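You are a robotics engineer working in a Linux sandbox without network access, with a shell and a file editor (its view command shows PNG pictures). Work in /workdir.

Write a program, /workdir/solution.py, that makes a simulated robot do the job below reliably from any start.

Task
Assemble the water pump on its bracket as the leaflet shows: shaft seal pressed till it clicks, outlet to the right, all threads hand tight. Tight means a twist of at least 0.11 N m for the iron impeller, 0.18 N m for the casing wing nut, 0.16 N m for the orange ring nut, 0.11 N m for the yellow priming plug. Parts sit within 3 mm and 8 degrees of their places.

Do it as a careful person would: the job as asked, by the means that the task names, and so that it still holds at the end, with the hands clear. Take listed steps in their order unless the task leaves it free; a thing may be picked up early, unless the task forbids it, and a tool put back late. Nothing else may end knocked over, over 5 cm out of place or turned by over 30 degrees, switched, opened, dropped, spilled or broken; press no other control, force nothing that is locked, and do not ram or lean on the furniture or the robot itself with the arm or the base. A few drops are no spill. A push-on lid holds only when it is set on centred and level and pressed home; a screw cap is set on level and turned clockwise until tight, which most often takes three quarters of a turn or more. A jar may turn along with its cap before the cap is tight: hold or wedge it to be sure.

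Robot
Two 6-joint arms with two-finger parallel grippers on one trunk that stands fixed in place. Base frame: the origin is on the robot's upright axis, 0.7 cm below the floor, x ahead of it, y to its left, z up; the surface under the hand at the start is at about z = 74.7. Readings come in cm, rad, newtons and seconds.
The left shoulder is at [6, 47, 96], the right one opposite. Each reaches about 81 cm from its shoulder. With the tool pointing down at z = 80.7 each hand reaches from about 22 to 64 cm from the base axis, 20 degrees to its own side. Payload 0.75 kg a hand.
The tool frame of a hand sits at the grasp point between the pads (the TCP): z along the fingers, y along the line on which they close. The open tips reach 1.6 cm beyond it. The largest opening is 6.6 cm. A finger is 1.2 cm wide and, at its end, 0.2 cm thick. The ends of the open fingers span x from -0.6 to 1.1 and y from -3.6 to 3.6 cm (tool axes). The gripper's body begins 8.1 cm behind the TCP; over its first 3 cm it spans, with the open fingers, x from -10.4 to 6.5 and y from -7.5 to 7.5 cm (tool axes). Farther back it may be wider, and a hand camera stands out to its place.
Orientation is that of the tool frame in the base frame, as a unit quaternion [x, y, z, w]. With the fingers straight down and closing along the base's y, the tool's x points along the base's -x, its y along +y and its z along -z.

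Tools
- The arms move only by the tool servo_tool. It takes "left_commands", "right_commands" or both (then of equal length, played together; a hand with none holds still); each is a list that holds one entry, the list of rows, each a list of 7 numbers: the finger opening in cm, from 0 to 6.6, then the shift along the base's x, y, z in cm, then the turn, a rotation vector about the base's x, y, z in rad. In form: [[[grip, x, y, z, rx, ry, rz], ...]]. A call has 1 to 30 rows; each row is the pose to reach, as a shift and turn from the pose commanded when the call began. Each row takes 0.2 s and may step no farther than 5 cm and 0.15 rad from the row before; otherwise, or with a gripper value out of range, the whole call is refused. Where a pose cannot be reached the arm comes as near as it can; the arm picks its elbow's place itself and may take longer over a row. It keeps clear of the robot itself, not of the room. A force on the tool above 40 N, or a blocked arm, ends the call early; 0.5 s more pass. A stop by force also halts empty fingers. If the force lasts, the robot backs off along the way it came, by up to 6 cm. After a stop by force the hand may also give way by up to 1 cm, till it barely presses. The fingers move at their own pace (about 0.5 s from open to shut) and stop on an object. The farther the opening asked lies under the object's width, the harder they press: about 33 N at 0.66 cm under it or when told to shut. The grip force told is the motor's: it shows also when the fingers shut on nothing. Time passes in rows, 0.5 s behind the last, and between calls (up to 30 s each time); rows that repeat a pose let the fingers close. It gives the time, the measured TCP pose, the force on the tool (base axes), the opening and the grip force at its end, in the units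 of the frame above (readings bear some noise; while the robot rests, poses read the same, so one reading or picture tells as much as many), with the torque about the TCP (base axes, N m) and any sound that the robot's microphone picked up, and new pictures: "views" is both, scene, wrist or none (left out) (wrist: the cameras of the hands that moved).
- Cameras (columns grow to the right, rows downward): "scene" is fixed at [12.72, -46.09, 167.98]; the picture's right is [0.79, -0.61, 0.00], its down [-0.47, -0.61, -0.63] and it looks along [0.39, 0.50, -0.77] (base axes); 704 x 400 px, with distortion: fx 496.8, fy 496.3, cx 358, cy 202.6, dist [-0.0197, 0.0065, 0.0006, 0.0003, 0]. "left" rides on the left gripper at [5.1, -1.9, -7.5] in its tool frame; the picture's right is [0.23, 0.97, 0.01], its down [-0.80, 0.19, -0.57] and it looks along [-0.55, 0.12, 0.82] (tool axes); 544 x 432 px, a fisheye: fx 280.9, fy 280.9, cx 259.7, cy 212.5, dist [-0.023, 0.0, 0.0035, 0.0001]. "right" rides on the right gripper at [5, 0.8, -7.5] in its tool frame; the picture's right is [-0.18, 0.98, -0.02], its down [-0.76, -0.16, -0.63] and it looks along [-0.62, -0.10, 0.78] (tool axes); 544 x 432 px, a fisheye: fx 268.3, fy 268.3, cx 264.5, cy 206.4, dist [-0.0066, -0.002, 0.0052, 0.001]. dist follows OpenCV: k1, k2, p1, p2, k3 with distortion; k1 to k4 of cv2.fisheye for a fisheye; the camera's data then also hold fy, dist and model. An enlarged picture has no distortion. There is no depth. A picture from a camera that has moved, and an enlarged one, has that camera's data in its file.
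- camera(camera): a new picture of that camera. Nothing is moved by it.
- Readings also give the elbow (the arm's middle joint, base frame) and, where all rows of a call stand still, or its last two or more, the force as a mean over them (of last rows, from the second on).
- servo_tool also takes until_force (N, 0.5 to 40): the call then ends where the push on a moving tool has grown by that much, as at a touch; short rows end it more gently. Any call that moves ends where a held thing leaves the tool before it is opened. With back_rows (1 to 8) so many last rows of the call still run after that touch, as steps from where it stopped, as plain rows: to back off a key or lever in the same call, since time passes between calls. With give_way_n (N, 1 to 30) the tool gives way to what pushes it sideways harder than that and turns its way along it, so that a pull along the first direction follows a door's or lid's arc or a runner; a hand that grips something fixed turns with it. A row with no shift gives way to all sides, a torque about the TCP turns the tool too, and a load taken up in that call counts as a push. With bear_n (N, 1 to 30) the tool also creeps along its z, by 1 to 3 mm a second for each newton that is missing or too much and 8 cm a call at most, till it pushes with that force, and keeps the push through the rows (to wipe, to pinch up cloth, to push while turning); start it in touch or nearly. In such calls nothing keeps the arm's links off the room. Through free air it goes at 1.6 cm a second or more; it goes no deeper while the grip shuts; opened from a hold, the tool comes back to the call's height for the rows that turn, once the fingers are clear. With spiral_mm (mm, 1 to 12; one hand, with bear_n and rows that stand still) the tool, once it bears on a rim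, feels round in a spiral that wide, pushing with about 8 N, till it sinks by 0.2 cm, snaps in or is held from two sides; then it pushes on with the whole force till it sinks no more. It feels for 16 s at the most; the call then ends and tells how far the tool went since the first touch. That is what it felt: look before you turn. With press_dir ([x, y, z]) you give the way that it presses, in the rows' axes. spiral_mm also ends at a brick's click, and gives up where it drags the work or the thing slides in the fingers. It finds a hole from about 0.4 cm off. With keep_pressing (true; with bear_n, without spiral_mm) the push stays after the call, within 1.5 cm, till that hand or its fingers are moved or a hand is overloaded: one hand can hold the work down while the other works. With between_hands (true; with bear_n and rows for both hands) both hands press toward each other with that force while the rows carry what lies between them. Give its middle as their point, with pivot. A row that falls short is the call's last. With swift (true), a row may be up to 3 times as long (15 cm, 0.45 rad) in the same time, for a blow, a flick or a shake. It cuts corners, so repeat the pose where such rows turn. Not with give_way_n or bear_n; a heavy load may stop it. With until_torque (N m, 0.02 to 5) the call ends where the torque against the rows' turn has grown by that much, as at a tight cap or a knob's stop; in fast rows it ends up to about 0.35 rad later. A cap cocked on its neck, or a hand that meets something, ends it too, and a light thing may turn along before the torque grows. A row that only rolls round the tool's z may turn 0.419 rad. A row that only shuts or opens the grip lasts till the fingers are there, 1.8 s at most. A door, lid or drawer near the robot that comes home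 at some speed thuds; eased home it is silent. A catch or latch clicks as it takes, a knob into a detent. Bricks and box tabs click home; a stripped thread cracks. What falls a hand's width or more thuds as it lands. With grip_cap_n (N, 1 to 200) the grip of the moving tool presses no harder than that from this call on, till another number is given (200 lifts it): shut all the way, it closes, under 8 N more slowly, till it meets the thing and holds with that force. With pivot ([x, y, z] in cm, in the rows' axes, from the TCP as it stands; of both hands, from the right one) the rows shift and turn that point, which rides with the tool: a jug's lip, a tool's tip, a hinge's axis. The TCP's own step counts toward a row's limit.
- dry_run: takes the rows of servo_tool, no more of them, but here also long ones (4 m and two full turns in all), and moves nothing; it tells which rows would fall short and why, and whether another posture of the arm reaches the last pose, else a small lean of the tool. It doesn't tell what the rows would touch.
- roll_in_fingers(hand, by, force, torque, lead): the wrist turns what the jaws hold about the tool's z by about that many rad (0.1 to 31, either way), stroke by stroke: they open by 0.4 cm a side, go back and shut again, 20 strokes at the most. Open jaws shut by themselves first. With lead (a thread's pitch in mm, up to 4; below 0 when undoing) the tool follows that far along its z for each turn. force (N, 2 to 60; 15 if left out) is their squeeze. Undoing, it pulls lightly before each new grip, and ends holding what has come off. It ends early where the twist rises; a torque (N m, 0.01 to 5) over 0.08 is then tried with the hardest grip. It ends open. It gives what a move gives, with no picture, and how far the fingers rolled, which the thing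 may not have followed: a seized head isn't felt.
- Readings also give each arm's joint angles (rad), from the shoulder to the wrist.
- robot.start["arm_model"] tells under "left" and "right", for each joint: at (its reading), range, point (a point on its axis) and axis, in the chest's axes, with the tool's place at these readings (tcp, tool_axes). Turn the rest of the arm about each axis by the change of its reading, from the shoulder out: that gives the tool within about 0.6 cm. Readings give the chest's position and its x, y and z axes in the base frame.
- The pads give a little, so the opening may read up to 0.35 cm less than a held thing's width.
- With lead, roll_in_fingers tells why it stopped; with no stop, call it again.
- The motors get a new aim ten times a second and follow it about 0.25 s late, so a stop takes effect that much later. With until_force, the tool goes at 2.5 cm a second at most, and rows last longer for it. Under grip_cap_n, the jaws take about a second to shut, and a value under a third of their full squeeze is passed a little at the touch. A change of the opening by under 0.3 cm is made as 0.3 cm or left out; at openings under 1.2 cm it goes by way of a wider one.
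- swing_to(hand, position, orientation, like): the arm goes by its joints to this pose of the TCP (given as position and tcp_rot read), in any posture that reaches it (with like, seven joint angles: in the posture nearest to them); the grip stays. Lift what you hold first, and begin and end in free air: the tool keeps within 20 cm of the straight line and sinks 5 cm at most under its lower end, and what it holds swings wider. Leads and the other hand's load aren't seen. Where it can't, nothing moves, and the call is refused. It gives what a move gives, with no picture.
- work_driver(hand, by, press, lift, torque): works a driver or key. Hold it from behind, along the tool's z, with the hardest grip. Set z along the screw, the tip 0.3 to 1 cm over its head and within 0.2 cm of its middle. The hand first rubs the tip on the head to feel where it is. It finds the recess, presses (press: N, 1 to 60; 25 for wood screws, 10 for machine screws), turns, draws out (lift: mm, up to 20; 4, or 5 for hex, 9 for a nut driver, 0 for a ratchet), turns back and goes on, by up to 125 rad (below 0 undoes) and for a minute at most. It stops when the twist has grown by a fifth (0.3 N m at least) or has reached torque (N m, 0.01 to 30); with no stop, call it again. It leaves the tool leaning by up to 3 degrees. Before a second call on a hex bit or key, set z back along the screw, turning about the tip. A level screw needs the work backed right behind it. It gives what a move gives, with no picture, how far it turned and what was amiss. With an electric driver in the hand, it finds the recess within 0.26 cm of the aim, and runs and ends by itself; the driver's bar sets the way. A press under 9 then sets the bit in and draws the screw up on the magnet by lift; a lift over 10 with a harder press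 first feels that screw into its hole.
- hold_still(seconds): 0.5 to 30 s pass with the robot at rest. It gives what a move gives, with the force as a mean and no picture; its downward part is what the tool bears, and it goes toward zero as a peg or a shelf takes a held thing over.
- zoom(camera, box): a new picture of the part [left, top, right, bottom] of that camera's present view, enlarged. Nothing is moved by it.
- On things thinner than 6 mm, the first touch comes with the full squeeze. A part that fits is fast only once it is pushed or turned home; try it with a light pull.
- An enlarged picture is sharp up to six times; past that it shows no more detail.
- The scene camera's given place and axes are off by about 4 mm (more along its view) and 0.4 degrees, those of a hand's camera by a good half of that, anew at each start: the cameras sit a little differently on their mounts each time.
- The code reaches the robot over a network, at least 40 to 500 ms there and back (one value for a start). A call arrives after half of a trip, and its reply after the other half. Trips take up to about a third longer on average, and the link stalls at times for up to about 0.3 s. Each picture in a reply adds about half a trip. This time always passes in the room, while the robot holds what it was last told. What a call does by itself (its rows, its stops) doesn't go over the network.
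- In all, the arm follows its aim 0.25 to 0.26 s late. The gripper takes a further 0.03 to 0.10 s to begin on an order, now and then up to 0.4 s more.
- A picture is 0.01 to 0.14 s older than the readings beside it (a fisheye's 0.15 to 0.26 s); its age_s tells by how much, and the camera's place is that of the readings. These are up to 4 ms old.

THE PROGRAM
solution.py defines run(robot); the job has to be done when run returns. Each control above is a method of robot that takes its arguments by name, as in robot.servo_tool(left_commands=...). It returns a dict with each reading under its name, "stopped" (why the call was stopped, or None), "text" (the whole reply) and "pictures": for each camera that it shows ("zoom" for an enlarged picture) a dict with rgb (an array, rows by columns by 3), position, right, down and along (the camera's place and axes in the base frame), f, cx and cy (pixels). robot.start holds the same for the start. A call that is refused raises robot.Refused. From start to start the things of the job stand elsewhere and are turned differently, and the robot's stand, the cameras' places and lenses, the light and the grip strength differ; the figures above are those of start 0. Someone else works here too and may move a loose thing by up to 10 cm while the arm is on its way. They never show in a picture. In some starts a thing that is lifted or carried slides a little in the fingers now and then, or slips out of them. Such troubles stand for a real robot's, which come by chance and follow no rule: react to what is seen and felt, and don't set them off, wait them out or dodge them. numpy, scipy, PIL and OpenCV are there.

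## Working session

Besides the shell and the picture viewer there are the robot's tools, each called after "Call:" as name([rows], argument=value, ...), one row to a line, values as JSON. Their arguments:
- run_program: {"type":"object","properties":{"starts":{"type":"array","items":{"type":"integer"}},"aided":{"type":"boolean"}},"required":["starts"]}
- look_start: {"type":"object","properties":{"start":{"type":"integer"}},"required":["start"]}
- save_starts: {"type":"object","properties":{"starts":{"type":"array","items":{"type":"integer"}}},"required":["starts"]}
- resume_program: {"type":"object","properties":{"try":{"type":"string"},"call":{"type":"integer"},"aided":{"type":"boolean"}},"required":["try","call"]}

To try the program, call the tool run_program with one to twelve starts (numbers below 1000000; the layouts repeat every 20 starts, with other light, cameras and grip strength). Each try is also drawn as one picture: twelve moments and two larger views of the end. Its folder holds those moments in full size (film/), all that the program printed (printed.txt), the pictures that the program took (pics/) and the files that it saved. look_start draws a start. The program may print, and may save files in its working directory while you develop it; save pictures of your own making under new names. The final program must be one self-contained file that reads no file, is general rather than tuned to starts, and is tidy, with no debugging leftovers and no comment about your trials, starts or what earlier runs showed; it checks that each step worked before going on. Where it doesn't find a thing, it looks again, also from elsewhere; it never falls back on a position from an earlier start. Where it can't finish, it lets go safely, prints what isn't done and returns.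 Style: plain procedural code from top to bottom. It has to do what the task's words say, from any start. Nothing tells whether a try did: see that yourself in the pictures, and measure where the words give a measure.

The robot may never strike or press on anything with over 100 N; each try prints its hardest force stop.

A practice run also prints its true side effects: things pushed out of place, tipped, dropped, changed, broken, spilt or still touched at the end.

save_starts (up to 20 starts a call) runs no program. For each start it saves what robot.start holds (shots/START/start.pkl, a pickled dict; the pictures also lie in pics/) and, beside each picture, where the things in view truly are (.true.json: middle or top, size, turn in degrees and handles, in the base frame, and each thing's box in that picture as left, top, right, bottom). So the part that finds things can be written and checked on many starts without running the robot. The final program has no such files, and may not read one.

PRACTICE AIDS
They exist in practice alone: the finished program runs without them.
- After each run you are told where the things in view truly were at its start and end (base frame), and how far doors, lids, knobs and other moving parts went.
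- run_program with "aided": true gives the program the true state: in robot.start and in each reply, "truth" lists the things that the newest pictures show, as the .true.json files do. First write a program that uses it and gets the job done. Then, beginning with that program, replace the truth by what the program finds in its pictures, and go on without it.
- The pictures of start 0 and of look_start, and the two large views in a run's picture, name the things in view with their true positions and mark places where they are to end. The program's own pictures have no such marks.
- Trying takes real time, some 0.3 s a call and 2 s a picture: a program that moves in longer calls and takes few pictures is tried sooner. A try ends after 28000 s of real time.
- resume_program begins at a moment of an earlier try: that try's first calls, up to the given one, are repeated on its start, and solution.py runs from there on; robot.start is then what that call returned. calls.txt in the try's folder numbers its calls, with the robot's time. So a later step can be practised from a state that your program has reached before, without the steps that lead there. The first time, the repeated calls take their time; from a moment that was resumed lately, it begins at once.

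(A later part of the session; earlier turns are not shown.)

```bash
cd /workdir/dev; wc -l src/*.py; cat b build.sh; cat src/10_geometry.py src/14_solids.py
```

```text
   254 src/10_geometry.py
   140 src/14_solids.py
    55 src/15_shapes.py
   245 src/20_motion.py
   155 src/25_fit.py
   162 src/30_calib.py
   188 src/35_find.py
   100 src/38_search.py
   126 src/40_plan.py
   210 src/45_handle.py
   109 src/50_screw.py
   192 src/60_job.py
  1936 total
#!/bin/bash
/workdir/dev/build.sh dev/${1:-e1}.py
#!/bin/bash
# usage: build.sh [experiment file]  (no argument: final program)
cd /workdir
if [ -z "$1" ]; then cat dev/src/*.py > solution.py; else (echo 'import os; os.environ["OPENBLAS_NUM_THREADS"]="1"'; cat dev/src/*.py dev/devtail.py "$@") > solution.py; fi
(echo 'import os; os.environ["OPENBLAS_NUM_THREADS"]="1"'; cat dev/src/*.py dev/devtail.py dev/offline.py) > dev/lib.py
python3 -m py_compile solution.py
"""Assemble the water pump on its bracket with two arms and their hand cameras.

Lengths are in cm, angles in rad, and a pose is a 4 x 4 matrix in the base frame.
"""
from functools import cache, lru_cache, reduce
from operator import itemgetter

import cv2
import numpy as np
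from numpy.linalg import inv, norm
from scipy import ndimage, sparse
from scipy.sparse.csgraph import connected_components
from scipy.spatial import ConvexHull, KDTree
from scipy.spatial.transform import Rotation

cv2.setNumThreads(1)

HANDS = ("left", "right")
OTHER = {"left": "right", "right": "left"}
UP = np.array([0.0, 0.0, 1.0])

LINK = {}    # the robot, its latest readings and the sounds that it has heard
ARM = {}     # per hand: calibration, commanded pose and grip
ROOM = {"size": 1.0}    # size of the kit, bench height, obstacles
BODY = {}    # per thing: its kind, its pose, the hand that holds it and whether it is mounted


class Setback(Exception):
    """A step has not worked out."""


# ---------------------------------------------------------------- geometry

def frame(turn=(0, 0, 0), shift=(0, 0, 0)):
    """Pose(s) from rotation vector(s) and shift(s)."""
    turn, shift = np.broadcast_arrays(np.asarray(turn, float), np.asarray(shift, float))
    pose = np.zeros(turn.shape[:-1] + (4, 4))
    matrix = Rotation.from_rotvec(turn.reshape(-1, 3).copy()).as_matrix()
    pose[..., :3, :3] = matrix.reshape(turn.shape + (3,))
    pose[..., :3, 3] = shift
    pose[..., 3, 3] = 1
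    return pose


def spin(axis, angle):
    """Pose(s) turned about the x (0), y (1) or z (2) axis."""
    angle = np.asarray(angle, float)
    i, j = (axis + 1) % 3, (axis + 2) % 3
    pose = np.zeros(angle.shape + (4, 4)) + np.eye(4)
    pose[..., i, i] = pose[..., j, j] = np.cos(angle)
    pose[..., j, i] = np.sin(angle)
    pose[..., i, j] = -np.sin(angle)
    return pose


def shifted(pose, shift):
    return frame(shift=shift) @ pose


def turned(pose, point, angle):
    """The pose turned about the upright line through the point."""
    return frame(np.multiply.outer(angle, UP), point) @ frame(shift=-point) @ pose


def nudged(pose, twist):
    """The pose turned about its own origin by twist[:3] and shifted by twist[3:]."""
    twist = np.asarray(twist, float)
    result = frame(twist[..., :3]) @ pose
    result[..., :3, 3] = pose[..., :3, 3] + twist[..., 3:]
    return result


def twist_between(start, end):
    """The twist that nudges start into end."""
    turn = end[..., :3, :3] @ np.swapaxes(start[..., :3, :3], -1, -2)
    return np.concatenate([Rotation.from_matrix(turn).as_rotvec(), end[..., :3, 3] - start[..., :3, 3]], -1)


def carry_points(pose, points):
    return np.asarray(points, float) @ np.swapaxes(pose[..., :3, :3], -1, -2) + (
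        pose[:3, 3] if pose.ndim == 2 else pose[..., None, :3, 3])


def unit(vectors):
    return vectors / (norm(vectors, axis=-1, keepdims=True) + 1e-12)


def wrapped(angle, period=2 * np.pi):
    return (angle + period / 2) % period - period / 2


def yaw_of(pose):
    return np.arctan2(pose[..., 1, 0], pose[..., 0, 0])


def tilt_of(pose):
    return np.arccos(np.clip(pose[..., 2, 2], -1, 1))


def combinations(*values):
    """Every combination of the values, as one flat array for each."""
    return [grid.ravel() for grid in np.meshgrid(*values, indexing="ij")]


# ---------------------------------------------------------------- arms

UPPER_ARM, FOREARM, TOOL_LENGTH, ELBOW_CRANK = 30.585, 30.0, 19.98, 0.196
FULL_OPEN = 6.6
PLATFORM = np.array([19.5, 85.0])    # x of the front and z of the top of what the arms stand on


def forward(hand, joints):
    """Tool pose(s) for six joint angles, counted alike for both arms."""
    waist, shoulder, elbow, twist, pitch, roll = np.moveaxis(np.asarray(joints, float), -1, 0)
    return (frame(shift=ARM[hand]["shoulder"]) @ spin(2, waist) @ spin(1, shoulder + ELBOW_CRANK)
            @ frame(shift=UP * UPPER_ARM) @ spin(1, elbow - ELBOW_CRANK) @ frame(shift=UP * FOREARM)
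            @ spin(2, twist) @ spin(1, pitch) @ spin(2, roll) @ frame(shift=UP * TOOL_LENGTH))


def wrist_offset(hand, tool):
    return tool[..., :3, 3] - TOOL_LENGTH * tool[..., :3, 2] - ARM[hand]["shoulder"]


def inverse(hand, tool):
    """Joint angles for tool pose(s); the arm is stretched where the pose is too far."""
    wrist = wrist_offset(hand, tool)
    cosine = (np.sum(wrist ** 2, -1) - UPPER_ARM ** 2 - FOREARM ** 2) / (2 * UPPER_ARM * FOREARM)
    bend = np.arccos(np.clip(cosine, -1, 1))
    waist = np.arctan2(wrist[..., 1], wrist[..., 0])
    lift = (np.arctan2(norm(wrist[..., :2], axis=-1), wrist[..., 2])
            - np.arctan2(FOREARM * np.sin(bend), UPPER_ARM + FOREARM * np.cos(bend)))
    rest = spin(1, -lift - bend) @ spin(2, -waist) @ tool
    return np.stack([waist, lift - ELBOW_CRANK, bend + ELBOW_CRANK,
                     np.arctan2(rest[..., 1, 2], rest[..., 0, 2]), tilt_of(rest),
                     np.arctan2(rest[..., 2, 1], -rest[..., 2, 0])], -1)


def heading(hand, point):
    """Direction from the shoulder to the point(s), seen from above."""
    offset = np.asarray(point)[..., :2] - ARM[hand]["shoulder"][:2]
    return np.arctan2(offset[..., 1], offset[..., 0])


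def leaning(point, direction, lean, roll=0.0):
    """Tool pose(s) at the point with the fingers leaning from straight down toward the direction."""
    return frame(shift=point) @ spin(2, direction) @ spin(1, np.pi - np.asarray(lean)) @ spin(2, roll)


def command(name, **arguments):
    reply = getattr(LINK["robot"], name)(**arguments)
    if "left_position" in reply:
        LINK["readings"] = reply
    LINK["heard"] += str(reply.get("heard") or "")
    return reply


def read_pose(hand):
    """The tool pose as the motors tell it."""
    readings = LINK["readings"]
    return frame(Rotation.from_quat(readings[hand + "_tcp_rot"]).as_rotvec(), readings[hand + "_position"])


def gap_of(hand):
    return LINK["readings"][hand + "_finger_gap"]


def with_offsets(hand, pose, offsets):
    joints = inverse(hand, pose)
    return forward(hand, joints + offsets) @ inv(forward(hand, joints)) @ pose


def tool_pose(hand):
    """Where the tool truly is."""
    return ARM[hand]["base"] @ with_offsets(hand, read_pose(hand), ARM[hand]["offsets"])


def as_read(hand, pose):
    """What the motors read when the tool truly is at the pose(s)."""
    return with_offsets(hand, inv(ARM[hand]["base"]) @ pose, -ARM[hand]["offsets"])


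def begin(robot):
    start = robot.start
    LINK.update(robot=robot, readings=start, heard="")
    for hand in HANDS:
        lens = {key: value for key, value in start["pictures"][hand].items() if key != "rgb"}
        ARM[hand] = dict(shoulder=np.add(start["chest position"], start["arm_model"][hand]["point"][1]),
                         offsets=np.zeros(6), base=np.eye(4), slack=np.zeros(6), grip=FULL_OPEN, lens=lens,
                         size=start["pictures"][hand]["rgb"].shape[1::-1],
                         mount=inv(read_pose(hand)) @ given_pose(lens), cast=0)
        ARM[hand]["aim"] = forward(hand, joints_now(hand) - sag_of(joints_now(hand)))


# ---------------------------------------------------------------- cameras

def given_pose(picture):
    axes = np.column_stack([picture["right"], picture["down"], picture["along"]])
    return frame(Rotation.from_matrix(axes).as_rotvec(), picture["position"])


def fisheye_gain(view, angle):
    return 1 + sum(k * angle ** (2 * n + 2) for n, k in enumerate(view["dist"]))


def project(view, points):
    """Pixels of base-frame points in a hand picture or an enlarged one."""
    local = carry_points(inv(view["pose"]), points)
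    if view.get("model") == "fisheye":
        radius = norm(local[..., :2], axis=-1, keepdims=True) + 1e-9
        angle = np.arctan2(radius, local[..., 2:])
        flat = local[..., :2] / radius * angle * fisheye_gain(view, np.minimum(angle, 1.3))
    else:
        flat = local[..., :2] / np.maximum(local[..., 2:], 1e-3)
    return flat * [view["f"], view.get("fy", view["f"])] + [view["cx"], view["cy"]]


def lens_rays(view, pixels):
    """Unit rays through the pixels, in the camera's own axes."""
    flat = (np.asarray(pixels, float) - [view["cx"], view["cy"]]) / [view["f"], view.get("fy", view["f"])]
    radius = norm(flat, axis=-1, keepdims=True) + 1e-9
    angle = np.arctan(radius)
    if view.get("model") == "fisheye":
        for _ in range(6):
            angle = radius / fisheye_gain(view, angle)
    return np.concatenate([flat / radius * np.sin(angle), np.cos(angle)], -1)


def camera_now(hand):
    return dict(ARM[hand]["lens"], pose=tool_pose(hand) @ ARM[hand]["mount"])


def as_view(camera, picture):
    """A picture with its camera's true pose and the state of both grippers."""
    view = dict(picture, camera=camera, grippers={hand: (tool_pose(hand), gap_of(hand)) for hand in HANDS})
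    if camera in HANDS:
        view.update(pose=camera_now(camera)["pose"], read=read_pose(camera))
    else:
        view.update(pose=given_pose(picture))
    return view


def snapshot(hand):
    return as_view(hand, command("camera", camera=hand)["pictures"][hand])


def close_up(hand, points, margin=0.5):
    """An enlarged picture that holds the points and a margin around them."""
    spots = np.reshape(points, (-1, 1, 3)) + margin * np.vstack([np.eye(3), -np.eye(3)])
    size = np.array(ARM[hand]["size"])
    pixels = np.clip(project(camera_now(hand), spots.reshape(-1, 3)), 0, size)
    half = np.clip(np.ptp(pixels, axis=0).max() / 2, 40, size.min() / 2)
    middle = np.clip((pixels.min(0) + pixels.max(0)) / 2, half, size - half)
    box = [int(value) for value in np.r_[middle - half, middle + half]]
    return as_view(hand, command("zoom", camera=hand, box=box)["pictures"]["zoom"])


# ---------------------------------------------------------------- solids

def lathe(outline, at=(0, 0, 0), turn=(0, 0, 0)):
    """A solid of revolution; the outline runs anticlockwise as radius, height, radius, height ..."""
    return dict(outline=np.reshape(outline, (-1, 2)).astype(float), half=0, pose=frame(turn, at))


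def prism(outline, half, at=(0, 0, 0), turn=(0, 0, 0)):
    """An outline in x and z, drawn out by half to either side along y."""
    return dict(lathe(outline, at, turn), half=half)


def loft(*sections):
    """The convex solid through rectangles given as z, least x, greatest x, least y, greatest y."""
    corners = np.array([[(x0, y0, z), (x1, y0, z), (x1, y1, z), (x0, y1, z)] for z, x0, x1, y0, y1 in sections], float)
    return dict(corners=corners, pose=np.eye(4))


def around(angles, *pieces):
    return [dict(piece, pose=spin(2, angle) @ piece["pose"]) for angle in angles for piece in pieces]


def piece_distance(piece, points):
    local = carry_points(inv(piece["pose"]), points).astype(np.float32)
    if "corners" in piece:
        planes = ConvexHull(piece["corners"].reshape(-1, 3)).equations.astype(np.float32)
        return reduce(np.maximum, (local @ plane[:3] + plane[3] for plane in planes))
    x, z = local[:, 0] if piece["half"] else np.hypot(local[:, 0], local[:, 1]), local[:, 2]
    nearest, inside = np.full(len(x), 1e4, np.float32), np.zeros(len(x), bool)
    for (x0, z0), (x1, z1) in zip(piece["outline"].tolist(), np.roll(piece["outline"], -1, 0).tolist()):
        dx, dz, u, v = x1 - x0, z1 - z0, x - x0, z - z0
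        inside ^= ((z0 > z) != (z1 > z)) & ((v * dx - u * dz) * dz > 0)
        if piece["half"] or x0 or x1:
            share = np.clip((u * dx + v * dz) / (dx * dx + dz * dz), 0, 1)
            nearest = np.minimum(nearest, (u - share * dx) ** 2 + (v - share * dz) ** 2)
    distance = np.where(inside, -np.sqrt(nearest), np.sqrt(nearest))
    return np.maximum(distance, abs(local[:, 1]) - piece["half"]) if piece["half"] else distance


def piece_edges(piece, eye):
    """Middles and spans of short bits of the piece's creases, and of its contour as seen from the eye."""
    curves = np.zeros((2, 0, 3))
    if "corners" in piece:
        corners = piece["corners"]
        ends = np.vstack([corners[:1], corners[:-1]]), np.vstack([np.roll(corners[:1], 1, 1), corners[1:]])
    else:
        corner, following = piece["outline"], np.roll(piece["outline"], -1, 0)
        normal = unit((following - corner)[:, ::-1] * [1, -1])
        sharp = corner[np.sum(normal * np.roll(normal, 1, 0), 1) < 0.9]
        if piece["half"]:
            ends = [np.vstack([np.insert(points, 1, side * piece["half"], 1) for points, side in run])
                    for run in ([(corner, 1), (corner, -1), (sharp, 1)], [(following, 1), (following, -1), (sharp, -1)])]
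        else:
            def revolved(points, angles):
                return np.stack(np.broadcast_arrays(points[:, :1] * np.cos(angles), points[:, :1] * np.sin(angles),
                                                    points[:, 1:]), -1).reshape(-1, 3)

            x, y, z = carry_points(inv(piece["pose"]), eye)
            convex = normal[:, 0] > 0.1
            cosine = np.sum(normal * (corner - [0, z]), 1)[convex] / (normal[convex, 0] * np.hypot(x, y) + 1e-9)
            angles = np.arctan2(y, x) + np.arccos(np.clip(cosine, -1, 1))[:, None] * [1, -1]
            last = np.where(abs(cosine[:, None]) < 1, following[convex], corner[convex])
            ends = revolved(corner[convex], angles), revolved(last, angles)
            angles = np.arange(120) * np.pi / 60
            curves = revolved(sharp, angles), revolved(sharp * [np.pi / 60, 0], angles + np.pi / 2)
    start, span = ends[0].reshape(-1, 1, 3), (ends[1] - ends[0]).reshape(-1, 1, 3) / 24
    points = np.vstack([curves[0], (start + span * np.arange(0.5, 24)[:, None]).reshape(-1, 3)])
    return carry_points(piece["pose"], points), np.vstack([curves[1], np.repeat(span[:, 0], 24, 0)]) @ piece["pose"][:3, :3].T


@cache
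def solid(kind):
    """The kind's signed distance on a grid, its bounds, and points on its skin."""
    points = np.vstack([piece_edges(piece, 30 * UP)[0] for piece in SHAPES[kind]])
    low, high = points.min(0), points.max(0)
    cell = (np.prod(high - low + 0.5) / 1.5e5) ** (1 / 3)
    axes = [np.arange(a - 3 * cell, b + 4 * cell, cell) for a, b in zip(low, high)]
    nodes = np.column_stack(combinations(*axes))
    grid = reduce(np.minimum, (piece_distance(piece, nodes) for piece in SHAPES[kind]))
    skin = nodes[abs(grid) < cell / 2]
    skin = skin[np.argsort(-norm(skin - (low + high) / 2, axis=1))]
    skin = skin[np.unique(np.round(skin / max(0.25, 3 * cell)), axis=0, return_index=True)[1]]
    return dict(grid=grid.reshape([len(axis) for axis in axes]), origin=low - 3 * cell, cell=cell, low=low, high=high, skin=skin)


def size_of(kind):
    return 1.0 if kind in ("finger", "gripper") else ROOM["size"]


def distance_to(kind, pose, points):
    """Signed distance of the points from a solid at the pose(s)."""
    shape, size = solid(kind), size_of(kind)
    index = (carry_points(inv(pose), points) / size - shape["origin"]) / shape["cell"]
    inner = np.clip(index, 0, np.array(shape["grid"].shape) - 1)
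    near = ndimage.map_coordinates(shape["grid"], inner.reshape(-1, 3).T, order=1).reshape(inner.shape[:-1])
    return size * np.copysign(np.hypot(near, norm(index - inner, axis=-1) * shape["cell"]), near)


def skin_of(kind, pose):
    return carry_points(pose, solid(kind)["skin"] * size_of(kind))


def gripper_solids(tool, gap):
    tip, finger = tool @ frame(shift=TIP), frame(shift=[0, gap / 2, 0])
    return [("finger", tip @ finger), ("finger", tip @ np.diag([1.0, -1, 1, 1]) @ finger), ("gripper", tool)]


def in_sight(points, eye, solids):
    """Which of the points no solid hides from the eye."""
    seen = np.ones(len(points), bool)
    rays, far = unit(eye - points), norm(eye - points, axis=1) - 2.5
    for kind, pose in solids:
        shape = solid(kind)
        offset = carry_points(pose, (shape["low"] + shape["high"]) / 2) - points
        ahead = np.sum(offset * rays, 1)
        chord = np.sqrt(np.maximum(norm(shape["high"] - shape["low"]) ** 2 / 3.6 - np.sum(offset ** 2, 1) + ahead ** 2, 0))
        along, end = np.maximum(ahead - chord, shape["cell"]), np.minimum(ahead + chord, far)
        for _ in range(30):
            live = np.flatnonzero(seen & (along < end))
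            if not len(live):
                break
            distance = distance_to(kind, pose, points[live] + along[live, None] * rays[live])
            seen[live] = distance > -0.2 * shape["cell"]
            along[live] += np.maximum(distance, 0.7 * shape["cell"] + 0.03 * along[live])
    return seen


def standing(without=None):
    """The known solids that no hand holds."""
    return [(body["kind"], body["pose"]) for name, body in BODY.items() if name != without and not body["hand"]]


def assembly(without=None):
    return [(body["kind"], body["pose"]) for name, body in BODY.items() if name != without and body["mounted"]]


def load_of(hand):
    return next((body for body in BODY.values() if body["hand"] == hand), None)
```

```bash
cd /workdir/dev; cat src/15_shapes.py src/20_motion.py
```

```text
# ---------------------------------------------------------------- the gripper and the kit

ORDER = ["seal", "shim", "impeller", "gasket", "diffuser", "neck ring", "casing", "wing nut 1", "wing nut 2", "wing nut 3",
         "washer", "plug", "valve", "hose tail", "ring nut"]
STUD_ANGLES = np.radians([90, -30, -150])
STUD_CIRCLE = 5.8
PORT = np.array([0, -6.35, 4.28])
QUARTER = np.pi / 2
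DROOP = 2.2    # how far the gasket hangs down when it is held by its wall
WINGED = ("wing nut", "plug")
TIP = np.array([0.35, 0.05, 1.5])    # middle of the fingers' ends in the tool frame


def ring(inner, outer, height, bevel):
    return lathe([inner + bevel, 0, outer - bevel, 0, outer, bevel, outer, height - bevel,
                  outer - bevel, height, inner + bevel, height, inner, height - bevel, inner, bevel])


SHAPES = {
    "finger": [loft((0, -0.505, 0.505, -0.01, 0.15), (-4.6, -2.105, 1.405, 0.45, 2.2)),
               loft((-4.6, -2.1, 1.4, 0.45, 2.2), (-6.5, -3, 2.5, 0.8, 2.6), (-9, -2.5, 1.7, 1.0, 2.7))],
    "gripper": [loft((-7.3, -2.3, 1.9, -7.6, 7.6), (-10.2, -4.1, 1.9, -7.6, 7.6)),
                loft((-10, -4, 2.2, -2.8, 2.8), (-21, -3.5, 3, -3.2, 3.2)),
                loft((-9.4, -11, -9.5, -2.8, 2.8), (-12, -11.8, -3, -2.8, 2.8), (-14, -8.5, -3, -2.8, 2.8)),
                loft((-7, 4.8, 6.4, -3, 3), (-9.4, 1.5, 6.4, -3, 3))],
    "bracket": [lathe([0, -2.75, 4, -2.75, 4, -0.77, 5.5, -0.77, 5.5, 0, 4.5, 0, 4.5, 0.3, 4.4, 0.4, 4.3, 0.4, 4.2, 0.3,
                       4.2, 0, 0.59, 0, 0.59, 2.35, 0.46, 2.5, 0, 2.5]),
                *around(STUD_ANGLES, lathe([0, -0.77, 0.88, -0.77, 0.88, -0.01, 0.29, -0.01, 0.29, 5.8, 0.175, 6, 0, 6],
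                                           (STUD_CIRCLE, 0, 0))),
                prism([-7.25, -3.3, 7.25, -3.3, 7.25, -2.75, -7.25, -2.75], 7.25)],
    "seal": [lathe([0.62, 0, 1.25, 0, 1.25, 0.32, 1.12, 0.32, 1.12, 0.87, 1.22, 0.87, 1.22, 1.16, 0.62, 1.16])],
    "shim": [ring(0.615, 1.115, 0.2, 0.042)],
    "impeller": [lathe([0.62, 0, 3.35, 0, 3.35, 0.3, 0.96, 0.3, 0.96, 2.43, 0.81, 2.58, 0, 2.58, 0, 1.4, 0.62, 1.4])],
    "gasket": [ring(4.55, 5.22, 0.28, 0.05)],
    "diffuser": [lathe([3.7, 0, 4.14, 0, 4.14, 3, 3.94, 3.2, 1.52, 3.2, 1.52, 4.87, 1.42, 4.97, 1.19, 4.97, 1.19, 2.9,
                        3.7, 2.9])],
    "neck ring": [ring(1.6, 2.24, 0.64, 0.06)],
    "casing": [lathe([4.55, 0, 5.2, 0, 5.2, 0.43, 4.92, 0.7, 4.92, 3.64, 4.53, 4.13, 2, 4.13, 2, 6.6, 1.92, 6.73,
                      1.58, 6.73, 1.58, 3.75, 4.55, 3.6]),
               *around(STUD_ANGLES, lathe([0.33, 0, 0.765, 0, 0.765, 4.3, 0.48, 4.3, 0.33, 4.15], (STUD_CIRCLE, 0, 0))),
               lathe([0.8, 4.6, 1.24, 4.6, 1.24, 9.04, 0.8, 9.04], (0, 0, 1.79), (QUARTER, 0, 0)),
               lathe([0.685, -1.6, 1.107, -2, 1.107, 0, 0.685, 0], PORT)],
    "wing nut": [lathe([0.315, 0, 0.67, 0, 0.562, 0.865, 0.315, 0.865]),
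                 *around([0, np.pi], prism([0.45, 0.16, 0.67, 0.16, 1.42, 0.78, 1.435, 1.28, 1.325, 1.5, 0.71, 1.5,
                                            0.45, 0.865], 0.124))],
    "washer": [ring(0.68, 1.1, 0.25, 0.045)],
    "plug": [lathe([0, 0, 0.535, 0, 0.655, 0.12, 0.655, 1.08, 1.125, 1.08, 1.125, 1.48, 0, 1.48]),
             prism([-1.09, 1.48, 1.09, 1.48, 1.09, 2.85, -1.09, 2.85], 0.25)],
    "valve": [lathe([0, 0, 1.35, 0, 1.5, 0.15, 1.5, 0.72, 1.98, 0.72, 1.98, 1.02, 0.79, 1.02, 0.79, 2.12, 0.645, 2.27,
                     0, 2.27])],
    "hose tail": [lathe([0.85, 0, 1.97, 0, 1.97, 0.355, 1.2, 0.355, 1.2, 4.2, 1.055, 4.38, 0.85, 4.38])],
    "ring nut": [lathe([2.05, 0, 2.58, 0, 2.58, 1.92, 2.39, 2.1, 1.27, 2.1, 1.27, 1.72, 2.05, 1.72])],
}


# ---------------------------------------------------------------- motion

def joints_now(hand):
    return inverse(hand, read_pose(hand))


def joints_for(hand, pose):
    return inverse(hand, as_read(hand, pose))


def lag_of(joints):
    """How far friction keeps each moving joint behind its aim."""
    return np.array([0.0015, 0.75 * abs(sag_of(joints)[1]), 0.003, 0, 0, 0])


def sag_of(joints):
    """How far the arm's weight draws each joint past its aim."""
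    upper, lower = np.sin(joints[1] + ELBOW_CRANK), np.sin(joints[1] + joints[2])
    return np.array([0, 0.0165 * upper + 0.0095 * lower + 0.0008, 0.004 * lower, 0, 0, 0])


def play(hand, aims, grip=None, **options):
    """Command a run of aims, one a row, and a finger opening. Returns why the arm stopped short, if it did."""
    arm, aims = ARM[hand], np.reshape(aims, (-1, 4, 4))
    arm["grip"] = arm["grip"] if grip is None else float(np.clip(grip, 0, FULL_OPEN))
    for first in range(0, len(aims), 30):
        twists = twist_between(arm["aim"], aims[first:first + 30])
        rows = np.c_[np.full(len(twists), arm["grip"]), twists[:, 3:], twists[:, :3]].round(6).tolist()
        reply = command("servo_tool", **{hand + "_commands": [rows]}, **options)
        if reply["stopped"] or tail(reply): say('!!', tail(reply))
        if reply["stopped"] or "out of reach" in reply["text"]:
            arm.update(aim=read_pose(hand), slack=lag_of(joints_now(hand)))
            return reply["stopped"] or "out of reach"
        arm["aim"] = nudged(arm["aim"], twists[-1])
    return ""


def paced(poses, pace):
    """Thin a dense run of poses out to rows of at most that many cm, easing in and out."""
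    steps = twist_between(poses[:-1], poses[1:])
    cost = np.maximum(norm(steps[:, :3], axis=1) / min(0.13, 0.12 * pace), norm(steps[:, 3:], axis=1) / max(pace, 1.0))
    along = np.r_[0, np.cumsum(cost)]
    ease = min(0.4, along[-1] / 3)
    marks = np.linspace(ease, along[-1] - ease, int(np.ceil(along[-1] - 2 * ease)) + 1)
    return poses[np.r_[np.searchsorted(along, marks) if along[-1] > 0.5 else [], len(poses) - 1].astype(int)]


def follow(hand, stations, grip=None, pace=4.0, trust=0.8, **options):
    """Move the joints through the stations in spite of friction and sag; shift the believed aim by a share of what was missed."""
    arm, aims = ARM[hand], []
    stations = np.vstack([inverse(hand, arm["aim"]) - arm["slack"] + sag_of(joints_now(hand)), stations])
    path = np.vstack([np.linspace(a, b, 2 + int(abs(b - a).max() / 0.003)) for a, b in zip(stations, stations[1:])])
    for joints, step in zip(path, np.diff(path, axis=0, prepend=path[:1])):
        arm["slack"] = np.clip(arm["slack"] + 10 * step, -lag_of(joints), lag_of(joints))
        aims.append(joints + arm["slack"] - sag_of(joints))
    stopped = play(hand, paced(forward(hand, aims), pace), grip, **options)
    if not stopped:
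        arm["aim"] = nudged(arm["aim"], trust * twist_between(forward(hand, path[-1]), read_pose(hand)))
    return stopped


def swing(hand, goal, grip=None, pace=4.0):
    """Go to a true pose by the joints."""
    return follow(hand, joints_for(hand, goal), grip, pace)


def trim(hand, goal, grip=None):
    """One short step that brings the finger tips to their place in the goal, sparing joints that would have to turn back."""
    arm, joints, tip = ARM[hand], joints_now(hand), frame(shift=TIP)
    weight = np.repeat([50.0, 300.0], 3)
    slopes = twist_between(forward(hand, joints) @ tip, forward(hand, joints + 1e-4 * np.eye(6)) @ tip) * weight / 1e-4
    miss = twist_between(tool_pose(hand) @ tip, goal @ tip) * weight
    effort = np.array([60.0, 40, 40, 20, 20, 10])
    for _ in range(2):
        step = np.linalg.solve(slopes @ slopes.T + np.diag(effort ** 2), slopes @ miss)
        effort[step * arm["slack"] < 0] *= np.array([3, 20, 2, 1, 1, 1])[step * arm["slack"] < 0]
    step *= min(1, 0.03 / (abs(step).max() + 1e-9))
    slack = np.clip(arm["slack"] + np.array([1, 10, 1, 0, 0, 0]) * step * (abs(step) > 0.0005), -lag_of(joints), lag_of(joints))
    aim = inverse(hand, arm["aim"]) + step + slack - arm["slack"]
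    arm["slack"] = slack
    return play(hand, forward(hand, aim), grip)


def tip_miss(hand, goal):
    return carry_points(goal, TIP) - carry_points(tool_pose(hand), TIP)


def bearing(hand):
    """Whether the motors tell more of an upward push on the tool than friction alone would."""
    return LINK["readings"][hand + "_contact_force"][2] > 7.5


def settle(hand, goal, tolerance=0.05, tries=6):
    for _ in range(tries):
        if norm(tip_miss(hand, goal) * [1, 1, 0.4]) < tolerance:
            break
        trim(hand, goal)


def sink(hand, goal, step=0.15, steer=1.0, patience=0.1):
    """Go down to the goal in short steps, slower while off centre, or until the tool bears on something. Returns the height left."""
    refused = 0.0
    for _ in range(70):
        miss = tip_miss(hand, goal)
        if miss[2] > -0.04 or refused > (patience if bearing(hand) else 2.0):
            break
        down = min(-miss[2], np.clip(1.7 * step - 1.2 * steer * norm(miss[:2]), step / 4, step))
        if trim(hand, shifted(goal, miss * [steer - 1, steer - 1, -1] - down * UP)):
            break
        refused = max(0.0, refused + 0.8 * down - (tip_miss(hand, goal)[2] - miss[2]))
    return -tip_miss(hand, goal)[2]


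# ---------------------------------------------------------------- keeping clear

def strain(hand, tools):
    """How awkward the tool pose(s) are for the arm; infinite where it cannot get there."""
    _, shoulder, elbow, twist, pitch, roll = np.moveaxis(inverse(hand, tools) - ARM[hand]["offsets"], -1, 0)
    values = np.stack([norm(wrist_offset(hand, tools), axis=-1), shoulder, elbow, abs(twist), pitch, pitch, abs(roll)], -1)
    easy, utmost = np.array([[55.5, 1.0, 2.5, 1.4, 0.65, 1.7, 2.2], [59.55, 1.21, 2.9, 2.6, 0.1, 2.1, 2.85]])
    shares = np.maximum((values - easy) / (utmost - easy), 0)
    return np.where(shares.max(-1) < 1, shares ** 2 @ [2.3, 3, 2, 2, 3.8, 2, 2] + 0.03 * abs(roll), np.inf)


@cache
def feelers(kind):
    """Points on a finger or on the gripper's body, densest at the finger's end."""
    points = np.vstack([piece_edges(SHAPES[kind][0], UP)[0], solid(kind)["skin"]])
    spacing = 0.3 * 2.0 ** np.digitize(-points[:, 2:], [1.2, 4.7]) if kind == "finger" else np.full((len(points), 1), 1.8)
    return points[np.unique(np.c_[np.round(points / spacing), spacing], axis=0, return_index=True)[1]]


def gripper_points(gaps):
    fingers = [finger for gap in np.ravel(gaps) for finger in gripper_solids(np.eye(4), gap)[:2]]
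    return np.vstack([*(carry_points(pose, feelers(kind)) for kind, pose in fingers), feelers("gripper")])


def room_at(points, without=None, most=3.0):
    """Distance of each point from the nearest thing or the robot's own platform, the bench aside."""
    room = np.minimum(ROOM["obstacles"].query(points, distance_upper_bound=most)[0],
                      np.max(points[..., ::2] - PLATFORM, axis=-1).clip(max=most))
    for kind, pose in standing(without):
        near = norm(points - middle_of(kind, pose), axis=-1) < 0.6 * norm(solid(kind)["high"] - solid(kind)["low"]) + most
        if near.any():
            room[near] = np.minimum(room[near], distance_to(kind, pose, points[near]))
    return room


def crowding(tools, gaps, without=None, margin=0.3, load=None):
    """For each tool pose, 0 where the gripper has all the room it wants at the opening(s) and 1 where it touches something."""
    if len(tools) > 200:
        return np.concatenate([crowding(some, gaps, without, margin, load) for some in np.array_split(tools, 8)])
    own = gripper_points(gaps)
    if load:
        own = np.vstack([own, skin_of(load["kind"], load["held"])[::3]])
    points = carry_points(tools, own)
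    room = np.minimum(room_at(points, without), points[..., 2] - ROOM["bench"] + 0.3)
    return np.max(1 - room / np.minimum(margin + 0.12 * norm(own - TIP, axis=1), 2.5), axis=-1, initial=0.0)


def price_of(crowded):
    return 2 * crowded ** 2 + 60 * max(crowded - 0.8, 0)


def cheapest(costs, surcharge, patience=150):
    """Index and total of the cheapest choice, reckoning the surcharge only for those that may still win."""
    best = None, np.inf
    for flat in np.argsort(costs, axis=None)[:patience]:
        index = np.unravel_index(flat, costs.shape)
        if costs[index] >= best[1] - 0.1:
            break
        best = min(best, (index, costs[index] + surcharge(*index)), key=itemgetter(1))
    return best


def raised(hand, tool, height):
    """The tool pose lifted by that much, and drawn in as far as the arm needs."""
    wrist = wrist_offset(hand, tool) + height * UP
    return shifted(tool, height * UP - unit(wrist * [1, 1, 0]) * max(0, norm(wrist) - 59.6))


def rise(hand, height, grip=None, pace=1.0):
    return follow(hand, [joints_for(hand, raised(hand, tool_pose(hand), share * height)) for share in (0.3, 0.6, 1)], grip, pace)


def travel(hand, goal, grip=None):
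    """Go up, over and down to the goal, as low as the things on the way allow."""
    park(OTHER[hand])
    start, load, best = tool_pose(hand), load_of(hand), (np.inf, None)
    hanging = -UP * DROOP * bool(load and load["kind"] == "gasket")
    for height in (0, 5, 9, 13, 17, 22, 28):
        lifts = [max(ROOM["bench"] + height - pose[2, 3], least) for pose, least in ((start, 0), (goal, 1))]
        stations = joints_for(hand, np.array([start, raised(hand, start, lifts[0] / 2), raised(hand, start, lifts[0]),
                                              raised(hand, goal, lifts[1]), raised(hand, goal, lifts[1] / 2), goal]))
        way = shifted(paced(forward(hand, np.linspace(stations[2], stations[3], 200) + ARM[hand]["offsets"]), 2.0), hanging)
        best = min(best, (crowding(way, max(gap_of(hand), grip or 0), margin=2.5, load=load).max(), stations), key=itemgetter(0))
        if best[0] < 0.2 or norm(twist_between(start, goal) * [10, 10, 6, 1, 1, 0]) < 1.5:
            break
    stopped = follow(hand, best[1][1:], grip, 2.5 if load else 3.5)
    if stopped:
        raise Setback(f"the {hand} arm has not got to its goal: {stopped}")


def park(hand):
    """Take the hand up and out of the way, and right its wrist if that has folded over."""
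    goal = leaning(ARM[hand]["shoulder"] + [24, 0, 6], 0.0, 0.1)
    if norm(tool_pose(hand)[:3, 3] - goal[:3, 3]) > 8:
        lifted = raised(hand, tool_pose(hand), max(0, goal[2, 3] - 6 - tool_pose(hand)[2, 3]))
        follow(hand, joints_for(hand, np.array([lifted, goal])))
    if LINK["readings"][hand + "_joint angles"][5] * LINK["robot"].start[hand + "_joint angles"][5] < 0:
        start = LINK["robot"].start
        command("swing_to", hand=hand, position=goal[:3, 3].tolist(), orientation=list(start[hand + "_tcp_rot"]),
                like=[0, *start[hand + "_joint angles"][1:6], 0])
        ARM[hand].update(aim=read_pose(hand), slack=np.zeros(6))


def viewpoint(point, distance, hands=HANDS, wish=None):
    """A hand and its pose for a free look at the point, from about the direction that is wished for."""
    direction, lean = combinations(np.arange(0, 2 * np.pi, np.pi / 12), np.arange(-0.45, 0.8, 0.15))
    ray = unit(np.array([-0.3, 0, 1]))
    tools = np.array([leaning(point, direction, lean) @ frame(shift=-ARM[hand]["mount"][:3, 3] - distance * ray) for hand in hands])
    sides = -tools[0, :, :3, :3] @ ray
    costs = np.array([strain(hand, own) + 0.01 * norm(tool_pose(hand)[:3, 3] - point) for hand, own in zip(hands, tools)])
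    costs += 4 * abs(sides[:, 2] - 0.85) if wish is None else 6 * norm(sides - unit(wish), axis=1)
    screens = [(kind, pose) for kind, pose in standing() if norm(middle_of(kind, pose)[:2] - point[:2]) > 2]

    def surcharge(side, number):
        line = point + np.outer(np.arange(2, distance, 0.7), sides[number])
        hidden = np.sum(ROOM["obstacles"].query(line)[0] < 1.2) + 4 * (not in_sight(point[None], line[-1], screens)[0])
        return min(hidden, 4) + price_of(crowding(tools[side, number], FULL_OPEN, margin=2.5))

    index, cost = cheapest(costs, surcharge)
    if cost > 20:
        raise Setback("no hand can look there")
    return hands[index[0]], tools[index]


def look_at(point, radius, hands=HANDS, wish=None):
    """Take a hand's camera to the point for an enlarged picture."""
    hand, tool = viewpoint(point, 15 + radius, hands, wish)
    travel(hand, tool, FULL_OPEN)
    command("hold_still", seconds=0.5)
    return close_up(hand, point, radius)
```

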